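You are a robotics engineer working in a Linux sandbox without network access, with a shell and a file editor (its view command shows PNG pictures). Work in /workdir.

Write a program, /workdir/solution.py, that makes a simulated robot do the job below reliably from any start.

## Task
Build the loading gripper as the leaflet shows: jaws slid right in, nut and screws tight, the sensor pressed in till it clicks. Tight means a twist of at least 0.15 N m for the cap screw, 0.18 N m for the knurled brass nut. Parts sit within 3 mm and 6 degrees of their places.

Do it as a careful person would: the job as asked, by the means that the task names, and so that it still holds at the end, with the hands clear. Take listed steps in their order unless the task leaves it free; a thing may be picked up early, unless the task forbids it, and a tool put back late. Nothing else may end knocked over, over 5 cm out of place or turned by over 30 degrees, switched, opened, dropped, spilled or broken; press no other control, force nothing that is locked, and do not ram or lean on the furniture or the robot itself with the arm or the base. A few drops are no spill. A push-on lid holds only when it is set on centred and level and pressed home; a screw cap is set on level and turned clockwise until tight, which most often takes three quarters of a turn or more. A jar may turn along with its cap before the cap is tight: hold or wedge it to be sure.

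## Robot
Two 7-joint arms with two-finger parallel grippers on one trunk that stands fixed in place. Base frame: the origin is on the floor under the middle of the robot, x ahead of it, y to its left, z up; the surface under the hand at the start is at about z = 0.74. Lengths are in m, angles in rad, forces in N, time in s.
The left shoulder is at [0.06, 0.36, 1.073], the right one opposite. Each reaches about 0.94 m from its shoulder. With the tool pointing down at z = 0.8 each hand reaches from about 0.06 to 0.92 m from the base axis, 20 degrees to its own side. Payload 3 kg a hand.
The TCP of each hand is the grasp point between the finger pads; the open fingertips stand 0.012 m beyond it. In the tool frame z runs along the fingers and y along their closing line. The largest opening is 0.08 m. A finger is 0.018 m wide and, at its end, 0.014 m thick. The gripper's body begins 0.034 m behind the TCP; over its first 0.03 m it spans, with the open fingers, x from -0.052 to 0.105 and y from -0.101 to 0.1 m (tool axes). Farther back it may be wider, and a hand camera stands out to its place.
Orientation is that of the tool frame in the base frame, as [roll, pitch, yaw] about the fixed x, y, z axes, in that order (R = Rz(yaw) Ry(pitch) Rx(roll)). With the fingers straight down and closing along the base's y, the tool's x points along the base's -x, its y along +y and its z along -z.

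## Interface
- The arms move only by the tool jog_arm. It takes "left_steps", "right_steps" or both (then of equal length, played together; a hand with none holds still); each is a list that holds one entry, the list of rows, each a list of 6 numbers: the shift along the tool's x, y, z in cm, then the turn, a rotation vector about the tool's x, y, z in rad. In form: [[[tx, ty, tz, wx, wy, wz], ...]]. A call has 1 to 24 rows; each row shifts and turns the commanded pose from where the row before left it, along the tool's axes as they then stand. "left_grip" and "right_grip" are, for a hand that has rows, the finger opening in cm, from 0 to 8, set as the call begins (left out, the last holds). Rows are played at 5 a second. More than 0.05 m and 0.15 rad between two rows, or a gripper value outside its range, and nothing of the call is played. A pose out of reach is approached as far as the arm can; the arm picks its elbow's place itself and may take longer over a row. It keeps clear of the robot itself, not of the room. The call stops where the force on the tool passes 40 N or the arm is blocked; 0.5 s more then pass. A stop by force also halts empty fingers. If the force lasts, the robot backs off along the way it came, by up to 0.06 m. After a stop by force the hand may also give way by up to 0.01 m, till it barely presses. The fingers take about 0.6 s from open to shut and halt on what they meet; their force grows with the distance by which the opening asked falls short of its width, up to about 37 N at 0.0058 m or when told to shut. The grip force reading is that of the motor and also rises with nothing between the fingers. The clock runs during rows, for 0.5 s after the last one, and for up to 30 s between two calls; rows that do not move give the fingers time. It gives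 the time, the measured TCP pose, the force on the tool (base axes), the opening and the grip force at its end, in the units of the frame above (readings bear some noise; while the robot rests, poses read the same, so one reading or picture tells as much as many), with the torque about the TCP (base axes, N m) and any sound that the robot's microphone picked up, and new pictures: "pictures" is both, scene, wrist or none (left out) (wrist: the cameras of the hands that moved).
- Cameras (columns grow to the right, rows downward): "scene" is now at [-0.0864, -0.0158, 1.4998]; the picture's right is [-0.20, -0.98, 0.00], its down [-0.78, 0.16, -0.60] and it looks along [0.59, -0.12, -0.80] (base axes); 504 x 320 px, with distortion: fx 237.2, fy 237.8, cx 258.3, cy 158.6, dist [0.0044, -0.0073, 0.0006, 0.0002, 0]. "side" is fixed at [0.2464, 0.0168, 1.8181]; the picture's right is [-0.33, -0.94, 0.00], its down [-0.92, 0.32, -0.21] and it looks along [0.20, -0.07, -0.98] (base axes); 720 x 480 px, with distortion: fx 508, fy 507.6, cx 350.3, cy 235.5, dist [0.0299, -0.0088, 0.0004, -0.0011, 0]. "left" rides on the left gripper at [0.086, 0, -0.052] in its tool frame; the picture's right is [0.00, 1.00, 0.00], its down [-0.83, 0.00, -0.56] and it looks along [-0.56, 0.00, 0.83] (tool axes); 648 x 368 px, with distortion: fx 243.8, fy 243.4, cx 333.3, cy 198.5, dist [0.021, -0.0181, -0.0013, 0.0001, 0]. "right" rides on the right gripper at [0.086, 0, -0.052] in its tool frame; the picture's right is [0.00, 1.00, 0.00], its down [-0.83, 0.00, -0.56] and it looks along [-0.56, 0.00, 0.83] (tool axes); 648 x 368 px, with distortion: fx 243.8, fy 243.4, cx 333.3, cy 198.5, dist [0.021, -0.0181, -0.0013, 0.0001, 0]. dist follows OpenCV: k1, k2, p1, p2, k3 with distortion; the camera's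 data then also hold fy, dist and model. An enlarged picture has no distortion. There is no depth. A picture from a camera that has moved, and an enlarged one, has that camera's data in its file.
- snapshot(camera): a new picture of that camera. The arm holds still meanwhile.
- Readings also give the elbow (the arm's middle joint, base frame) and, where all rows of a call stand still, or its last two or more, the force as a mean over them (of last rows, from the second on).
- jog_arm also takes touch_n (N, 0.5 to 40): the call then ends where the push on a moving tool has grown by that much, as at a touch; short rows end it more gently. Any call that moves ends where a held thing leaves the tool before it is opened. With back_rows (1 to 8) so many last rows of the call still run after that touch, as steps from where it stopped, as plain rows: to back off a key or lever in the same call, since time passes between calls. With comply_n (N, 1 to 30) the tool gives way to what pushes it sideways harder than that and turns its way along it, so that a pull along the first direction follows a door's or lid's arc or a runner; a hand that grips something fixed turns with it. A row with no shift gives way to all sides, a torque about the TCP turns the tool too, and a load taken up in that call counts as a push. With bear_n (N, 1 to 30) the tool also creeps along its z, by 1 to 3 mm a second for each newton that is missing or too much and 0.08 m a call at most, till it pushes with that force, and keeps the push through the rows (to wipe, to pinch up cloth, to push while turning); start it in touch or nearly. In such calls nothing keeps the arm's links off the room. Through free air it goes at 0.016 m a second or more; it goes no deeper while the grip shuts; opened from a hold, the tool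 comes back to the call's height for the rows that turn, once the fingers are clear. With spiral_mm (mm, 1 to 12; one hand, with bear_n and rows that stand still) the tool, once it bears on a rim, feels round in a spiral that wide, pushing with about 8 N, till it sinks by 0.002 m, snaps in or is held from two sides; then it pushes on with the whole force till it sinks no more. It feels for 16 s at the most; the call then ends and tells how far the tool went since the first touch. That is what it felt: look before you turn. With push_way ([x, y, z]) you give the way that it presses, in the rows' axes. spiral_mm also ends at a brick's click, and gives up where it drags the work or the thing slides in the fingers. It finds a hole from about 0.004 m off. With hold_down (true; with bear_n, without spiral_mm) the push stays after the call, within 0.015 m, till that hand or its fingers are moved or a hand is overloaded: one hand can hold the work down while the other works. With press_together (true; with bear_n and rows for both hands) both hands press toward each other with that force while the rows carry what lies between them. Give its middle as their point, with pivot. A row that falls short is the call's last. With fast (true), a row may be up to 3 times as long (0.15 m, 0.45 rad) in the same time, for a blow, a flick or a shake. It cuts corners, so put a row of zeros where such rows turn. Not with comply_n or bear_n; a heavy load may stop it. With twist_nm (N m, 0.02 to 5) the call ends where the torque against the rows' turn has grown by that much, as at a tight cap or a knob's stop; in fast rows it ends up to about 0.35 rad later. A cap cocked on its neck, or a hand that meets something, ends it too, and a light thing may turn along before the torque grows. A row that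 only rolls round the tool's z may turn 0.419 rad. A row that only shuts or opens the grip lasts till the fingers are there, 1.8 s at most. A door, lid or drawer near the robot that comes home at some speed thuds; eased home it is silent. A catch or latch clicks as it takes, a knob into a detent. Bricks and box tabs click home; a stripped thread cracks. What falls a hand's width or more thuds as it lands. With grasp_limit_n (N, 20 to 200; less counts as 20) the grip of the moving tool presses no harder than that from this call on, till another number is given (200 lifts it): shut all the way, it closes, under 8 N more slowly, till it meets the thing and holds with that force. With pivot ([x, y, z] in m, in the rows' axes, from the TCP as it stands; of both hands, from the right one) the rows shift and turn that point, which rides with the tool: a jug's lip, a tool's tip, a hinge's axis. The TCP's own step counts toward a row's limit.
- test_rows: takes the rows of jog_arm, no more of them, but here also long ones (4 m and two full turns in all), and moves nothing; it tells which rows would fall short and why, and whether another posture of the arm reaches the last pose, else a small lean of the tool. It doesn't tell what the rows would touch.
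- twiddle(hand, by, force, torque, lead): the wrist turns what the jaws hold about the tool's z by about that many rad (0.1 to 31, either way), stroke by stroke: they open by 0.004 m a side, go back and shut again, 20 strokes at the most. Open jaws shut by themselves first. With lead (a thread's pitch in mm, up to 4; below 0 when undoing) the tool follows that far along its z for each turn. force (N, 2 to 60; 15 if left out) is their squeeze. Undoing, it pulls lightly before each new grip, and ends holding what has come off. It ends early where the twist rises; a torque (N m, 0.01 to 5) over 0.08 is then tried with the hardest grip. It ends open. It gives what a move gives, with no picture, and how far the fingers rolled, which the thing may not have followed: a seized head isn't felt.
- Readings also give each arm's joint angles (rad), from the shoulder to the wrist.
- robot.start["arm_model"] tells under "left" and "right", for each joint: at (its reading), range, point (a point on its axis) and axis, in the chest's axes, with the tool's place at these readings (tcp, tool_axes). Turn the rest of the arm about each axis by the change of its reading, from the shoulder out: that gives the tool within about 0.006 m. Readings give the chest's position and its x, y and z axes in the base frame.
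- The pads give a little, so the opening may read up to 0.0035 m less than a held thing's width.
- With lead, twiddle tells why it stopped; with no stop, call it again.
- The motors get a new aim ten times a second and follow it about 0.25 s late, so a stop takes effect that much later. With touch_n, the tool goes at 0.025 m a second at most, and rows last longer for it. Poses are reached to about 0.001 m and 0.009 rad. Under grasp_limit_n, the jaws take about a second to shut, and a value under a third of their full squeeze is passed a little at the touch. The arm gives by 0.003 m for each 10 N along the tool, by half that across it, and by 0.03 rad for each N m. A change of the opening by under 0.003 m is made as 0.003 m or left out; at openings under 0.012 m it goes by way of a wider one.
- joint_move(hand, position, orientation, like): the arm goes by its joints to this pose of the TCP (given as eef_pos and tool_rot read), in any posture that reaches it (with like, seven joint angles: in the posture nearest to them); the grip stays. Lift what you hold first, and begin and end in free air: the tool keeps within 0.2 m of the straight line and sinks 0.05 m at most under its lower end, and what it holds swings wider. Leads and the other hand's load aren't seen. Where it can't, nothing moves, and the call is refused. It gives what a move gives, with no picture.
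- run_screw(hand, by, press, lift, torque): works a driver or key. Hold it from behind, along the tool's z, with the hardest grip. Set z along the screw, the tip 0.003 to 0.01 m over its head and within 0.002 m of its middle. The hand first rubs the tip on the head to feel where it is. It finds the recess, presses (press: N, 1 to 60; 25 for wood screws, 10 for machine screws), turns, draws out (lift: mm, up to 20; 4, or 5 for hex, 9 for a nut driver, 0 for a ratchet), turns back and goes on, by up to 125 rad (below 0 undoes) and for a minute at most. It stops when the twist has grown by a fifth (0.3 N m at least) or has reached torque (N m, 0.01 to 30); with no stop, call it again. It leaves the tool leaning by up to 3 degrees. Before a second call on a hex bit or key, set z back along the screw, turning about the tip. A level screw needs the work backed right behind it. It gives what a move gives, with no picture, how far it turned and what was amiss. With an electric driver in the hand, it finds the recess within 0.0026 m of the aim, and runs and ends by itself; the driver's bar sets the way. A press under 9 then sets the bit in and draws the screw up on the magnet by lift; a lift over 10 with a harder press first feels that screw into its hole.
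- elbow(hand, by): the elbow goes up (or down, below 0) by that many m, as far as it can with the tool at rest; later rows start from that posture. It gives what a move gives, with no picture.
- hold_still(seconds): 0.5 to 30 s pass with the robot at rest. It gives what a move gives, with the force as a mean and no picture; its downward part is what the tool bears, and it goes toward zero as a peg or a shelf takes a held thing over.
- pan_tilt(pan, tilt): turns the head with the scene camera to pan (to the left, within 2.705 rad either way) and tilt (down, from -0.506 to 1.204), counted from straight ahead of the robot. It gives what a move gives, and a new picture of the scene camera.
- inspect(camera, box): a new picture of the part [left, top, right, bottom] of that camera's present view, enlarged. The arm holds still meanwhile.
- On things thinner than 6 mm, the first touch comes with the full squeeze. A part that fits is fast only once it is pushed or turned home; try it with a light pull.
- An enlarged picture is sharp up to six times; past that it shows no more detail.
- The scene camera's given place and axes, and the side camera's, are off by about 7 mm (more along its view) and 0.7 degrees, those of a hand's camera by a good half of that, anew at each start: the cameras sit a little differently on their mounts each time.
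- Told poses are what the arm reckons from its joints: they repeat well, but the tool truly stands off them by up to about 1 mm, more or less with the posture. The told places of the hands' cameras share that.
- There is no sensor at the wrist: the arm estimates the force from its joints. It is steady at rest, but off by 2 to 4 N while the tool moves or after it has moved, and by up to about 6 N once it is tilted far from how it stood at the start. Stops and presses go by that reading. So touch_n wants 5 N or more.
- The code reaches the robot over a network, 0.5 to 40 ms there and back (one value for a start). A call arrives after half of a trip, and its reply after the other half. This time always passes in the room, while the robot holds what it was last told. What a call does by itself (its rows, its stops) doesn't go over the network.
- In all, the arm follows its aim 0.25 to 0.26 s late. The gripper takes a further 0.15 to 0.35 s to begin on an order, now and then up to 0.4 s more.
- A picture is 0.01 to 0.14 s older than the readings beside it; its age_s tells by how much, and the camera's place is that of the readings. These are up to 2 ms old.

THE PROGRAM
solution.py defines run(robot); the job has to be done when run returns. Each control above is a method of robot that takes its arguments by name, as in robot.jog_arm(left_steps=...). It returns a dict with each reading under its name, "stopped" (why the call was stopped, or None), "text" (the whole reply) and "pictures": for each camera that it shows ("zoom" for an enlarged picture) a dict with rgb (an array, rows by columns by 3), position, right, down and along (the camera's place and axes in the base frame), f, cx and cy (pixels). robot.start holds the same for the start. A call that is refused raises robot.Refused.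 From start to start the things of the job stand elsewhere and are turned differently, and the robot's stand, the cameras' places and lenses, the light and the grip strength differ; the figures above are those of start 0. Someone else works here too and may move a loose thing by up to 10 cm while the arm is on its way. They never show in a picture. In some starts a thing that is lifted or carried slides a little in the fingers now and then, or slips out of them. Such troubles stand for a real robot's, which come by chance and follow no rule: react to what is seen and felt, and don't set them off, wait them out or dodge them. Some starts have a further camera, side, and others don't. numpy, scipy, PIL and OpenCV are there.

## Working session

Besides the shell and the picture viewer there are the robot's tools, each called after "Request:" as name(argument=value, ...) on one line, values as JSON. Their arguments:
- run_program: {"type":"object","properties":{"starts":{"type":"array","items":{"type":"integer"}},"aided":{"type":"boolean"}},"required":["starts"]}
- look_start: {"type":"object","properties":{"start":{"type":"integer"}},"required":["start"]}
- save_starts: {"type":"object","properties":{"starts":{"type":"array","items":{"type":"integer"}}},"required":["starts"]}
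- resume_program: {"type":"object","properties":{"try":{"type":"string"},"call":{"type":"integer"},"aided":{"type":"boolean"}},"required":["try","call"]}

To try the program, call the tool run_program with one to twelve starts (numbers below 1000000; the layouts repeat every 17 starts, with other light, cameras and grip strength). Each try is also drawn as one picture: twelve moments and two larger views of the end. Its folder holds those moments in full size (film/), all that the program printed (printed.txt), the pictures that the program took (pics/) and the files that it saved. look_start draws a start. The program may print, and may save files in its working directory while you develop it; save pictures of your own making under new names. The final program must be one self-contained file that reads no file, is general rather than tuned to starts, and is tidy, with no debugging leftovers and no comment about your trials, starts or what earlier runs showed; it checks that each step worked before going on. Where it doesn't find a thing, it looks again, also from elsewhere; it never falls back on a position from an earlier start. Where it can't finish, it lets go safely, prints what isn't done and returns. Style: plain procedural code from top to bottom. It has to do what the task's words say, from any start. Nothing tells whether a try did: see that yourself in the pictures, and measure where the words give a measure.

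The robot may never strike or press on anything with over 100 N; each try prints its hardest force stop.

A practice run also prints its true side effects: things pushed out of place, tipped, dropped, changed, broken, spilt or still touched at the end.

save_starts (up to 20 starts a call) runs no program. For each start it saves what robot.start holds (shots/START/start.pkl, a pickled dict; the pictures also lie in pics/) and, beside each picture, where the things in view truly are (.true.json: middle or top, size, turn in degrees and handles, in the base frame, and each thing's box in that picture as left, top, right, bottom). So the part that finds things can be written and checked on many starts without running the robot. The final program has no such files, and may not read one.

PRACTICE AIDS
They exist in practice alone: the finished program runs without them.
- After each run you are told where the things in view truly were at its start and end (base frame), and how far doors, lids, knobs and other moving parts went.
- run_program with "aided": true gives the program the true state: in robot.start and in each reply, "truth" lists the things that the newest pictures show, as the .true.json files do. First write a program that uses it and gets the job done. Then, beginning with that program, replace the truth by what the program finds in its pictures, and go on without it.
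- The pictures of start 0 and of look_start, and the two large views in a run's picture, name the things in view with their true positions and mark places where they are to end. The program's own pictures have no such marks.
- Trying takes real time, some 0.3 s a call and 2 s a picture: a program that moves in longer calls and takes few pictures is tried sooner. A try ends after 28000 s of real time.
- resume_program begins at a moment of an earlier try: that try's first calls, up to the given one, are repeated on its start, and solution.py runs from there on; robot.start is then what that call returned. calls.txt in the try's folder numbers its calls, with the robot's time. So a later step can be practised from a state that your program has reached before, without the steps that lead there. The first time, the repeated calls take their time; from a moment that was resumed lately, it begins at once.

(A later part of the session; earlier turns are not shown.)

```bash
cd /workdir; cat src/35_find.py src/45_room.py src/50_look.py
```

```text
# ---------------------------------------------------------------- finding things in a picture

# Hue (degrees) and strength of each colour, counted from the table's wood, and its lightness.
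COLOURS = {'table': (0, 360, 0, 0.07, -1.0, 9), 'red': (-18, 60, 0.25, 9, -9, 9), 'orange': (-55, -25, 0.38, 9, -9, 9),
           'bronze': (-170, -30, 0.14, 9, -9, 9), 'brass': (-170, -62, 0.12, 9, -9, 9), 'wood': (-55, 30, 0.06, 0.35, -9, 9),
           'green': (165, 205, 0.3, 9, -9, 9), 'blue': (105, 145, 0.62, 9, -9, 9), 'slate': (105, 140, 0.34, 0.62, -9, 9),
           'steel': (100, 140, 0.13, 0.38, -0.9, 9), 'paper': (95, 145, 0.12, 0.36, -0.1, 9), 'black': (0, 360, 0, 0.45, -9, -0.75)}
WARMTHS = np.arange(0.24, 0.8, 0.02)
# For each kind of thing: how many there are, the colour that gives it away, and the turn that leaves it the same.
KINDS = {'chuck': (1, 'slate', 120), 'rack': (1, 'wood', 360), 'key': (1, 'orange', 180), 'finger': (3, 'red', 360), 'buffer': (1, 'blue', 0),
         'sensor': (1, 'green', 0), 'ring': (1, 'bronze', 0), 'nut': (1, 'bronze', 0), 'star': (1, 'steel', 120),
         'jaw': (3, 'steel', 360), 'screw': (3, 'black', 0)}
# The faces on which each kind can lie, as directions in its own axes; the usual one comes first.
FACES = {'chuck': [-Z], 'rack': [-Z], 'key': [-Z], 'finger': [-Z, Y, -Y, -X, (0.7, 0, 0.71)], 'buffer': [-Z, X], 'ring': [-Z, X],
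         'nut': [-Z, X], 'star': [-Z, Z], 'jaw': [-Z, (0, 1, 0.18), (0, -1, 0.18), X, (-0.15, 0, 1)],
         'sensor': [(1, 0, 0.086), (1, 0, -0.178), Z], 'screw': [(1, 0, -0.166), Z]}


def resting(kind, face):
    """The thing's pose when it lies on that face with its middle over the origin."""
    face, shape = unit(np.array(face, float)), SHAPES[kind]
    axis = np.cross(face, -Z)
    pose = turn((unit(axis) if axis.any() else X) * np.arccos(-face[2]))
    middle = apply(pose, shape['middle'])
    return shift(-middle[0], -middle[1], -apply(pose, shape['corners'])[:, 2].min()) @ pose


def colour_masks(view):
    """Which pixels have each of the colours, taking the warmest broad tone in the picture for the table's."""
    if 'masks' not in view:
        logs = np.log(cv2.GaussianBlur(np.float32(view['rgb']), (0, 0), 0.9) + 6)
        tones = np.dstack([logs[..., 0] - logs[..., 1], logs[..., 2] - logs[..., 1], logs[..., 1]])
        bare = tones[~silhouette(view, solids_of(state['things'])) & (tones[..., 2] > 3.8)][::7]
        warmth = bare[:, 0] - bare[:, 1]
        counts = np.array([np.sum(np.abs(warmth - w) < 0.04) for w in WARMTHS])
        broad = (counts > 0.012 * logs[..., 0].size) & (counts >= np.maximum(np.roll(counts, 1), np.roll(counts, -1)))
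        if broad.any():
            state['wood'][view['hand']] = np.median(bare[np.abs(warmth - WARMTHS[broad][-1]) < 0.06], 0)
        red, blue, light = np.float32(tones - state['wood'].get(view['hand'], [0.17, -0.26, 4.8])).transpose(2, 0, 1)
        strength, hue = cv2.cartToPolar(red.copy(), blue.copy(), angleInDegrees=True)
        view['masks'] = {name: ((hue - h0) % 360 <= h1 - h0) & (s0 <= strength) & (strength < s1) & (l0 < light) & (light < l1)
                         for name, (h0, h1, s0, s1, l0, l1) in COLOURS.items()}
    return view['masks']


def solids_of(things):
    return [(SHAPES[thing['kind']], thing['pose']) for thing in things]


def scale_at(view, point):
    """Pixels to a metre."""
    return view['f'] / np.linalg.norm(view['camera'][:3, 3] - point)


def look_up(image, pixels, outside=0):
    u, v = np.moveaxis(np.rint(pixels).astype(int), -1, 0)
    inside = (u >= 0) & (v >= 0) & (u < image.shape[1]) & (v < image.shape[0])
    return np.where(inside, image[np.where(inside, v, 0), np.where(inside, u, 0)], outside)


def silhouette(view, things, grow=0.0):
    mask = np.zeros(view['rgb'].shape[:2], np.uint8)
    for shape, pose in things:
        for solid in shape['solids']:
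            outline = cv2.convexHull(np.int32(np.clip(project(view, apply(pose, solid['points'])), -9000, 9000)))
            cv2.fillConvexPoly(mask, outline, 1)
            cv2.polylines(mask, [outline], True, 1, 1 + int(2 * grow * scale_at(view, pose[:3, 3])))
    return mask > 0


def colour_share(view, shape, pose, also=(), offsets=np.zeros((1, 2))):
    """The share of the shape that has its right colours, for each offset in the picture."""
    masks, total = colour_masks(view), 0
    for colour, points in shape['filling'].items():
        pixels = project(view, apply(pose, points)) + offsets[:, None]
        total = total + np.any([look_up(masks[name], pixels) for name in (colour, *also)], axis=0).sum(1)
    return total / sum(len(points) for points in shape['filling'].values())


def edge_share(view, shape, pose, others=(), slack=0.25 * MM):
    """How well the picture's edges lie on the shape's, from 0 to 1."""
    points, tangents = seen_edges(view, shape, pose, others)
    if len(points) < 12:
        return 0.0
    spread = max(0.9, slack * scale_at(view, pose[:3, 3]))
    offsets, strengths = find_edges(view, pose, points, tangents, 2 * spread + 1)[2:]
    return np.mean((np.minimum(strengths / 3, 1) * np.exp(-0.5 * (offsets / spread) ** 2)).max(1))


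def shown_share(view, shape, pose, others=()):
    """The share of the shape that is in the picture and not behind or inside the others."""
    points = apply(pose, np.vstack(list(shape['filling'].values())))
    pixels = project(view, points)
    shown = (pixels > 3).all(1) & (pixels < np.array(view['rgb'].shape[1::-1]) - 4).all(1)
    for other, at in others:
        shown[shown] = ~hidden(apply(inv(at), points[shown]), apply(inv(at), view['camera'][:3, 3]), other, 0.5 * MM)
    return shown.mean()


def likeness(view, shape, pose, others=()):
    """How well the shape at that pose accounts for the picture, from 0 to 1."""
    masks, shown = colour_masks(view), shown_share(view, shape, pose, others)
    rim = silhouette(view, [(shape, pose)], 4 * MM) & ~silhouette(view, [(shape, pose), *others], 2 * MM)
    spill = np.sum(masks[next(iter(shape['filling']))] & rim) / max(rim.sum(), 1)
    colours = min(1, colour_share(view, shape, pose)[0] / 0.7 / max(shown, 0.5))
    return edge_share(view, shape, pose, others) * np.sqrt(colours) * np.clip(1.15 - spill, 0, 1) * min(1, 0.1 + shown)


def overlap(a, b):
    """The share of thing a that lies inside thing b."""
    points = apply(inv(b['pose']) @ a['pose'], np.vstack(list(SHAPES[a['kind']]['filling'].values())))
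    return np.mean(np.any([(points @ solid['planes'][:, :3].T + solid['planes'][:, 3]).max(1) < 1 * MM
                           for solid in SHAPES[b['kind']]['solids']], axis=0))


def middle_of(thing):
    return apply(thing['pose'], SHAPES[thing['kind']]['middle'])


def edge_maps(view, blur):
    """The strength of the picture's edges across each of eight directions, spread by that many pixels."""
    blur = int(round(blur))
    if ('edges', blur) not in view:
        dx, dy = (cv2.Sobel(view['smooth'], cv2.CV_32F, *order) / 8 for order in ((1, 0), (0, 1)))
        xx, xy, yy = (dx * dx).sum(2), (dx * dy).sum(2), (dy * dy).sum(2)
        strength = np.clip(np.sqrt(xx + yy) / view['noise'] / 6 - 0.2, 0, 1)
        double = np.arctan2(2 * xy, xx - yy)
        maps = [strength * np.maximum(np.cos(double - k * np.pi / 4), 0) ** 2 for k in range(8)]
        view['edges', blur] = np.stack([cv2.blur(cv2.dilate(np.float32(m), np.ones((blur, blur))), (3, 3)) for m in maps])
    return view['edges', blur]


def scan(view, shape, pose, reach):
    """Slides the shape over the picture, up to reach (m) and on its level. Returns the best score and pose."""
    middle = apply(pose, shape['middle'])
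    step = max(1.5 * MM, reach / 14) * scale_at(view, middle)
    line = np.arange(-14, 15) * step
    line = line[np.abs(line) <= reach * scale_at(view, middle) + 1]
    offsets = np.stack(np.meshgrid(line, line), -1).reshape(-1, 2)
    colours = colour_share(view, shape, pose, offsets=offsets)
    offsets, colours = offsets[colours >= 0.5 * colours.max()], colours[colours >= 0.5 * colours.max()]
    points, tangents = seen_edges(view, shape, pose, thin=100)
    if len(points) < 12:
        return 0.0, pose
    pixels = project(view, apply(pose, points))
    along = project(view, apply(pose, points + 1e-4 * tangents)) - pixels
    ways = np.rint(np.arctan2(-along[:, 0], along[:, 1]) * 8 / np.pi).astype(int) % 8
    maps = edge_maps(view, max(step, 2))
    u, v = np.moveaxis(np.clip(np.rint(pixels + offsets[:, None]).astype(int), 0, [maps.shape[2] - 1, maps.shape[1] - 1]), -1, 0)
    scores = maps[ways, v, u].mean(1) + 0.4 * colours
    moved = sight(view, project(view, middle) + offsets[scores.argmax()], middle[2]) - middle
    return scores.max(), shift(*moved) @ pose


def settle(view, shape, pose, others=(), reach=3 * MM):
    """Fits a thing that lies on a level face."""
    axes = shift(*apply(pose, shape['middle']))
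    return fit_pose(view, shape, pose, [8 * MM, 8 * MM, 0.3 * MM, 0.003, 0.003, 0.3], others, reach, axes)[0]


def match(view, kind, pixel, faces, others=(), ground=None):
    """The pose of a thing of this kind that best explains the picture round that pixel, and its likeness."""
    shape, tried = SHAPES[kind], []
    ground = state['table'] if ground is None else ground
    for face in faces:
        rest = resting(kind, face)
        point = sight(view, pixel, ground + apply(rest, shape['filling'].get(KINDS[kind][1], shape['corners']))[:, 2].mean())
        period = KINDS[kind][2] if abs(rest[2, 2]) > 0.999 else 360
        for yaw in np.arange(0, max(period, 1), min(15, 0.4 / shape['radius'])):
            pose = shift(point[0], point[1], ground) @ turn(Z * yaw * DEG) @ rest
            tried.append(scan(view, shape, pose, 0.8 * shape['radius']))
    tried.sort(key=lambda pair: -pair[0])
    picked = []
    for score, pose in tried:
        if len(picked) < 4 and score > 0.8 * tried[0][0] and all(np.linalg.norm(gap(pose, p)[3:]) > 0.4 for p in picked):
            picked.append(pose)
    poses = [settle(view, shape, settle(view, shape, pose, others, 4 * MM), others, 2 * MM) for pose in picked]
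    return max(((likeness(view, shape, pose, others), pose) for pose in poses), key=lambda pair: pair[0], default=(0.0, None))


def spots(view, colour, radius, known):
    """Middles of the patches of that colour that lie on the table and aren't known things, the thickest first."""
    masks = colour_masks(view)
    ground = masks['table'] | masks['wood']
    scale = scale_at(view, sight(view, np.array(ground.shape[::-1]) / 2, state['table']))
    broad = cv2.distanceTransform(np.uint8(~ground), cv2.DIST_L2, 3) > (radius + 25 * MM) * scale
    clear = cv2.distanceTransform(np.uint8(~broad), cv2.DIST_L2, 3) > (radius + 27 * MM) * scale
    mask = np.uint8(masks[colour] & clear & ~silhouette(view, known, 3 * MM))
    depth = cv2.distanceTransform(cv2.morphologyEx(mask, cv2.MORPH_CLOSE, np.ones((3, 3))), cv2.DIST_L2, 3)
    ring = np.c_[np.cos(np.arange(24) * np.pi / 12), np.sin(np.arange(24) * np.pi / 12)]
    for _ in range(40):
        thickness, pixel = cv2.minMaxLoc(depth)[1::2]
        scale = scale_at(view, sight(view, pixel, state['table']))
        if thickness < max(1.4, 0.07 * radius * scale):
            return
        around = np.concatenate([pixel + ring * (radius + more) * scale for more in (6 * MM, 14 * MM)])
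        if look_up(ground, around, 0.4).mean() > 0.3 and not silhouette(view, known, 2 * MM)[pixel[::-1]]:
            yield np.array(pixel, float)
        cv2.circle(depth, pixel, int(max(0.9 * radius * scale, 2 * thickness)), 0, -1)


def search(view, kinds, known, any_face=False):
    """The things of these kinds that the picture shows, apart from the known ones."""
    found, known = [], list(known)
    for colour in dict.fromkeys(KINDS[kind][1] for kind in KINDS if kind in kinds):
        rivals = [kind for kind in KINDS if KINDS[kind][1] == colour]
        for pixel in spots(view, colour, max(SHAPES[kind]['radius'] for kind in rivals), known):
            tries = [(*match(view, kind, pixel, FACES[kind][:None if any_face else 1], known), kind) for kind in rivals]
            score, pose, kind = max(tries, key=lambda one: one[0])
            if score > 0.45:
                found.append({'kind': kind, 'pose': pose, 'score': score, 'at': 'table'})
                known.append((SHAPES[kind], pose))
    return found


def rack_seats(kind, rack):
    """The poses of a screw or the sensor standing in the rack."""
    holes, depth = {'screw': (SCREW_HOLES, 17), 'sensor': ((SENSOR_HOLE,), 20)}[kind]
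    return [rack @ shift(x * MM, 0, (RACK_TOP - depth) * MM) for x in holes]


def search_rack(view, rack, known):
    """The screws and the sensor that stand in the rack."""
    found = []
    for kind in ('screw', 'sensor'):
        shape = SHAPES[kind]
        for seat in rack_seats(kind, rack):
            pose = fit_pose(view, shape, seat, [0.5 * MM] * 3 + [0.01, 0.01, 0.001], known, 1.5 * MM)[0]
            masks, top = colour_masks(view), project(view, apply(pose, shape['corners'][shape['corners'][:, 2] > 0.02]))
            top = (4 * top + top.mean(0)) / 5
            score = edge_share(view, shape, pose, known) * (1 - look_up(masks['wood'] | masks['table'], top, 1).mean()) ** 0.5
            if score > 0.4:
                found.append({'kind': kind, 'pose': pose, 'score': score + 0.15, 'at': 'rack'})
    return found


def find_holder(views, chuck):
    """The pose of the sensor's socket, which stands on the plate beside the body."""
    def score(pose):
        return sum(edge_share(view, SHAPES[kind], pose, [(SHAPES['chuck'], chuck)], 2.5 * MM)
                   + colour_share(view, SHAPES[kind], pose, ('slate', 'black', 'steel'))[0]
                   for view in views for kind in ('holder', 'plate'))
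    foot = shift(*chuck[:2, 3], chuck[2, 3] - CHUCK_FLOOR)
    return max((foot @ turn(Z * yaw * DEG) @ shift(HOLDER_OUT) for yaw in range(0, 360, 2)), key=score)


def find_leaflet(views, chuck):
    """The pose of the leaflet, which stands somewhere behind the body."""
    across = np.linspace(-0.2, 0.2, 9)
    card = np.array([(0.5 * z, y, z) for y in across for z in (0.005, 0.02, 0.1)])
    beside = np.array([(-0.012, y, 0) for y in across] + [(0.5 * z, y, z) for y in (-0.223, 0.223) for z in (0.005, 0.04, 0.08)])
    best = (0, None)
    places = np.stack(np.meshgrid(np.arange(0.09, 0.4, 0.008), np.arange(-0.3, 0.3, 0.012), [0]), -1).reshape(-1, 1, 3)
    places = places + [chuck[0, 3], chuck[1, 3], state['table']]
    for yaw in np.arange(-30, 31, 3) * DEG:
        score = 0
        for view in views:
            on, off = (project(view, apply(turn(Z * yaw), points) + places) for points in (card, beside))
            masks = colour_masks(view)
            score = score + (look_up(masks['paper'], on).mean(1) - look_up(masks['table'], on).mean(1)
                             + look_up(masks['table'], off).mean(1) - look_up(masks['paper'], off).mean(1)) \
                * np.minimum(1, 3 * look_up(masks['paper'], on).mean(1))
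        best = max(best, (score.max(), shift(*places[score.argmax(), 0]) @ turn(Z * yaw)), key=lambda pair: pair[0])
    return best[1]


# ---------------------------------------------------------------- keeping clear of things
# The room is a relief in cells of 1 mm, widened by each of the margins; the hand is a cloud of points.

MARGINS = (1, 3, 6, 14)
RELIEF_CORNER, RELIEF_SIZE = np.array([0.0, -0.9]), (1400, 1800)
HAND_BOXES = [((-22, 22), (-104, 104), (-66, -32)), ((-30, 30), (-104, 104), (-102, -66)), ((-55, -28), (-18, 18), (-84, -44)),
              ((68, 109), (-17, 17), (-84, -46)), ((30, 80), (-17, 17), (-96, -66)), ((-44, 44), (-44, 44), (-200, -102)),
              ((-25, 25), (44, 92), (-152, -108))]


def finger_boxes(inner, outer):
    """The space that the fingers take between two openings (m), in mm."""
    near, far = inner / 2 / MM, outer / 2 / MM
    return [box for side in (-1, 1) for box in (((-9, 9), sorted((side * near, side * (far + 14.5))), (-6, 12)),
                                                ((-11, 11), sorted((side * (near + 6), side * (far + 27))), (-34, -6)))]


def box_points(boxes, step):
    clouds = []
    for box in boxes:
        grid = np.stack(np.meshgrid(*(np.linspace(a, b, int((b - a) / step) + 2) for a, b in box)), -1).reshape(-1, 3)
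        clouds.append(grid[(np.isclose(grid, np.min(box, 1)) | np.isclose(grid, np.max(box, 1))).any(1)] * MM)
    return np.vstack(clouds)


PALM_POINTS = np.vstack([box_points(HAND_BOXES[:5], 10), box_points(HAND_BOXES[5:], 22)])


def hand_solid(view):
    """The hand as a thing that hides others in its own camera's picture."""
    shape = new_shape()
    for box in finger_boxes(view['opening'], view['opening'] + 2 * MM) + HAND_BOXES[:1]:
        add_box(shape, *box, 'black')
    return finish(shape), view['tool']


def relief_patch(thing):
    """The thing's corner cell and its heights over the table in tenths of a mm."""
    if thing.get('patch', (None,))[0] is not thing['pose']:
        shape, pose = SHAPES[thing['kind']], thing['pose']
        spread = (apply(pose, shape['corners'])[:, :2] - RELIEF_CORNER) / MM
        low, high = np.maximum(spread.min(0).astype(int), 0), np.minimum(spread.max(0).astype(int) + 2, RELIEF_SIZE)
        cells = np.stack(np.meshgrid(*map(np.arange, low, high), indexing='ij'), -1) * MM + RELIEF_CORNER - pose[:2, 3]
        heights = np.zeros(cells.shape[:2])
        for solid in shape['solids']:
            normals = solid['planes'][:, :3] @ pose[:3, :3].T
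            rise = np.where(np.abs(normals[:, 2]) < 1e-6, 1e-6, normals[:, 2])
            levels = -(cells @ normals[:, :2].T + solid['planes'][:, 3]) / rise
            top, bottom = levels[..., rise > 0].min(-1), levels[..., rise < 0].max(-1)
            heights = np.maximum(heights, np.where(top >= bottom, top + pose[2, 3] - state['table'], 0))
        thing['patch'] = (pose, low, np.uint16(heights / MM * 10))
    return thing['patch'][1:]


def relief(without=None):
    heights = np.zeros(RELIEF_SIZE, np.uint16)
    for thing in state['things']:
        if thing is not without and thing['at'] != 'hand':
            (i, j), patch = relief_patch(thing)
            window = heights[i:i + patch.shape[0], j:j + patch.shape[1]]
            np.maximum(window, patch, out=window)
    return [cv2.dilate(heights, cv2.getStructuringElement(cv2.MORPH_ELLIPSE, (2 * m + 1, 2 * m + 1))) for m in MARGINS]


def headroom(reliefs, points):
    """How far the lowest of each row of points stays over each of the reliefs."""
    i, j = np.moveaxis(np.clip(np.rint((points[..., :2] - RELIEF_CORNER) / MM).astype(int), 0, np.array(RELIEF_SIZE) - 1), -1, 0)
    return np.stack([(points[..., 2] - state['table'] - heights[i, j] * (MM / 10)).min(-1) for heights in reliefs], -1)


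def carried(poses, points):
    return points @ poses[:, :3, :3].transpose(0, 2, 1) + poses[:, None, :3, 3]


def arm_points(hand, joints):
    """Points round the wrist and under the forearm."""
    places = chain(hand, joints)[2]
    balls = np.stack([places[:, 6], places[:, 5], (2 * places[:, 5] + places[:, 3]) / 3], 1)
    around = 0.07 * unit(np.array([(x, y, z) for x in (-1, 0, 1) for y in (-1, 0, 1) for z in (-1, 0)], float))
    return (balls[:, :, None] + around).reshape(len(joints), -1, 3)


def clear_between(hand, start, end, reliefs):
    """Whether hand, arm and load keep well clear on the way from one posture to another."""
    joints = np.linspace(start, end, 3 + int(np.abs(end - start).max() / 0.04))
    cloud = [PALM_POINTS, box_points(finger_boxes(0, 0.08), 10)]
    if hand in state['held']:
        thing, hold = state['held'][hand]
        cloud.append(apply(hold, SHAPES[thing['kind']]['corners']))
    points = np.concatenate([carried(chain(hand, joints)[0], np.vstack(cloud)), arm_points(hand, joints)], 1)
    room = headroom(reliefs[-1:], points)[:, 0]
    return room.min() >= min(20 * MM, room[0] - 2 * MM, room[-1] - 2 * MM) and room[len(room) // 2] > 8 * MM


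def parking(hand):
    return shift(0.36, 0.47 * SIDE[hand], state['table'] + 0.34) @ DOWN


def travel(hand, pose, joints=None):
    """Takes the hand to a pose in free air, over whatever is in the way. The other hand makes room."""
    other = HANDS[hand == 'left']
    if not np.allclose(pose, parking(hand)) and np.linalg.norm(gap(tool(other), parking(other))[:3]) > 0.05:
        travel(other, parking(other))
    joints, margin = postures(hand, pose[None], None if joints is None else joints[None])
    if margin[0] < 0:
        raise Trouble(f'the {hand} hand cannot reach there')
    reliefs, here, now = relief(), tool(hand), reading(hand, 'joint angles')
    routes = [[]]
    for height, back in ((0.21, 0), (0.28, 0), (0.35, 0), (0.35, 0.12)):
        first, last = (shift(-back, 0, max(0, state['table'] + height - end[2, 3])) @ end for end in (here, pose))
        routes += [[(first, now)], [(last, joints[0])], [(first, now), (last, joints[0])]]
    for route in sorted(routes, key=len):
        stops = [(stop, *postures(hand, stop[None], seed[None])) for stop, seed in route] + [(pose, joints, margin)]
        path = [now] + [angles[0] for _, angles, _ in stops]
        if all(m[0] >= 0 for _, _, m in stops) and all(clear_between(hand, a, b, reliefs) for a, b in zip(path, path[1:])):
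            for stop, angles, _ in stops:
                joint_move(hand, stop, angles[0])
            return
    raise Trouble(f'the {hand} hand has no clear way there')


# ---------------------------------------------------------------- looking round

WIDE = (130, 35, 535, 265)
SURVEY = [('left', 0.66, 0.25, 12), ('left', 0.47, 0.25, 22), ('right', 0.47, -0.25, 22), ('right', 0.66, -0.25, 12),
          ('right', 0.6, 0.0, 18)]
SECOND_SURVEY = [('left', 0.42, 0.05, 24), ('left', 0.7, 0.1, 25), ('left', 0.56, 0.42, 22), ('right', 0.72, -0.1, 25),
                 ('right', 0.56, -0.42, 22), ('right', 0.38, -0.15, 20)]


def things_of(*kinds, at=None):
    return [thing for thing in state['things'] if thing['kind'] in kinds and at in (None, thing['at'])]


def pose_of(kind):
    return things_of(kind)[0]['pose']


def forget(thing):
    state['things'] = [other for other in state['things'] if other is not thing]


def screens(view, *without):
    """All that may hide something in this picture, but for the given things."""
    if 'fingers' not in view:
        view['fingers'] = hand_solid(view)
    return [view['fingers']] + [(SHAPES[thing['kind']], where(thing, view)) for thing in state['things']
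                                if not any(thing is one for one in without)]


def where(thing, view):
    """The thing's pose; if the picture's hand holds it, as it was when the picture was taken."""
    held = state['held'].get(view['hand'])
    return view['tool'] @ held[1] if held and held[0] is thing else thing['pose']


def overview(stations):
    views = []
    for hand, x, y, pitch in stations:
        travel(hand, shift(x, y, state['table'] + 0.37) @ turn(Y * pitch * DEG) @ DOWN)
        views.append(photograph(hand, WIDE))
    return views


def calibrate(hand, chuck):
    """Looks at the body from several sides and finds from that how the camera sits on the hand."""
    shape, views = SHAPES['chuck'], []
    facing = np.arctan2(chuck['pose'][1, 3] - 0.36 * SIDE[hand], chuck['pose'][0, 3])
    for yaw, tilt, back, up in ((-75, 0, 0, 0.14), (20, 30, 0.04, 0.2), (30, 0, 0, 0.12), (115, 0, 0, 0.14), (160, -18, 0.05, 0.15)):
        pose = shift(*chuck['pose'][:3, 3]) @ turn(Z * facing) @ shift(-back, 0, up) @ turn(-Z * SIDE[hand] * yaw * DEG) \
            @ turn(Y * tilt * DEG) @ DOWN
        if postures(hand, pose[None])[1][0] > 0.05:
            travel(hand, pose)
            view = zoom_on(hand, apply(chuck['pose'], shape['corners'][shape['corners'][:, 2] >= 0]), 2 * MM)
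            others = screens(view, chuck)
            seen = fit_pose(view, shape, chuck['pose'], [6 * MM] * 3 + [0.015] * 3, others, 9 * MM)[0]
            seen, share = fit_pose(view, shape, seen, [3 * MM] * 3 + [0.01] * 3, others, 2 * MM)
            if share > 0.4:
                views.append((view, inv(view['camera']) @ seen @ shift(z=15 * MM)))
    if len(views) < 3:
        raise Trouble(f'the {hand} hand sees too little of the body')
    mount, body = state['mount'][hand], placed(chuck['pose'], [*chuck['pose'][:2, 3], state['table'] + CHUCK_FLOOR])

    def misses(x):
        return np.concatenate([gap(body @ nudge(x[:6]) @ shift(z=15 * MM), view['tool'] @ mount @ nudge(x[6:]) @ seen)
                               / ([0.2 * MM] * 3 + [0.002] * 3) for view, seen in views]
                              + [x / [20 * MM, 20 * MM, 0.7 * MM, 0.004, 0.004, 0.05, 4 * MM, 4 * MM, 4 * MM, 0.01, 0.01, 0.01]])
    x = least_squares(misses, np.zeros(12), loss='soft_l1', x_scale=1e-3).x
    note('calibrate', hand, x / MM, misses(x)[:-12].reshape(-1, 6).std(0), len(views))
    state['mount'][hand], chuck['pose'] = mount @ nudge(x[6:]), body @ nudge(x[:6])
    return [view for view, _ in views]


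def adopt(finds):
    """Takes the best of these finds for things, as long as their kind is short of its number."""
    for find in sorted(finds, key=lambda find: -find['score']):
        near = np.linalg.norm((middle_of(find) - pose_of('chuck')[:3, 3])[:2]) < 0.6
        apart = all(overlap(find, thing) < 0.15 or (find['at'], thing['kind']) == ('rack', 'rack')
                    for thing in state['things'] if thing['at'] != 'hand')
        if near and apart and len(things_of(find['kind'])) < KINDS[find['kind']][0]:
            state['things'].append(find)
            note('found', find['kind'], middle_of(find), round(heading(find['pose']) / DEG), round(find['score'], 2))


def missing():
    return [kind for kind in KINDS if len(things_of(kind)) < KINDS[kind][0]]


def take_stock(views, any_face=False):
    """Finds the things that are missing, the bigger and plainer kinds first."""
    for kinds in (['rack', 'key', 'finger'], ['buffer', 'ring', 'nut', 'star'], ['sensor', 'jaw'], ['screw']):
        kinds, finds = [kind for kind in kinds if kind in missing()], []
        for view in views if kinds else ():
            finds += [find for find in search(view, kinds, screens(view), any_face) if find['kind'] in kinds]
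            for rack in things_of('rack') if {'sensor', 'screw'} & set(kinds) else ():
                finds += [find for find in search_rack(view, rack['pose'], screens(view)) if find['kind'] in kinds]
        adopt(finds)


def survey():
    """Finds the body, calibrates the cameras on it, and finds everything else."""
    views, finds = [], []
    for stations in (SURVEY, SECOND_SURVEY):
        if not finds:
            views += overview(stations)
            finds = [find for view in views for find in search(view, ['chuck'], [])]
    if not finds:
        raise Trouble('the body is nowhere to be seen')
    chuck = dict(max(finds, key=lambda find: find['score']), at='fixed')
    leaflet = {'kind': 'leaflet', 'pose': find_leaflet(views, chuck['pose']), 'at': 'fixed'}
    state['things'] = [chuck, leaflet]
    close = calibrate('right', chuck) + calibrate('left', chuck)
    for view in views + close:
        view['camera'] = view['tool'] @ state['mount'][view['hand']]
    holder = find_holder(views[-1:] + close, chuck['pose'])
    state['things'] += [{'kind': kind, 'pose': holder, 'at': 'fixed'} for kind in ('holder', 'plate')]
    keep('survey', (views, close))
    take_stock(views)
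    if missing():
        take_stock(views + overview(SECOND_SURVEY), any_face=True)
```

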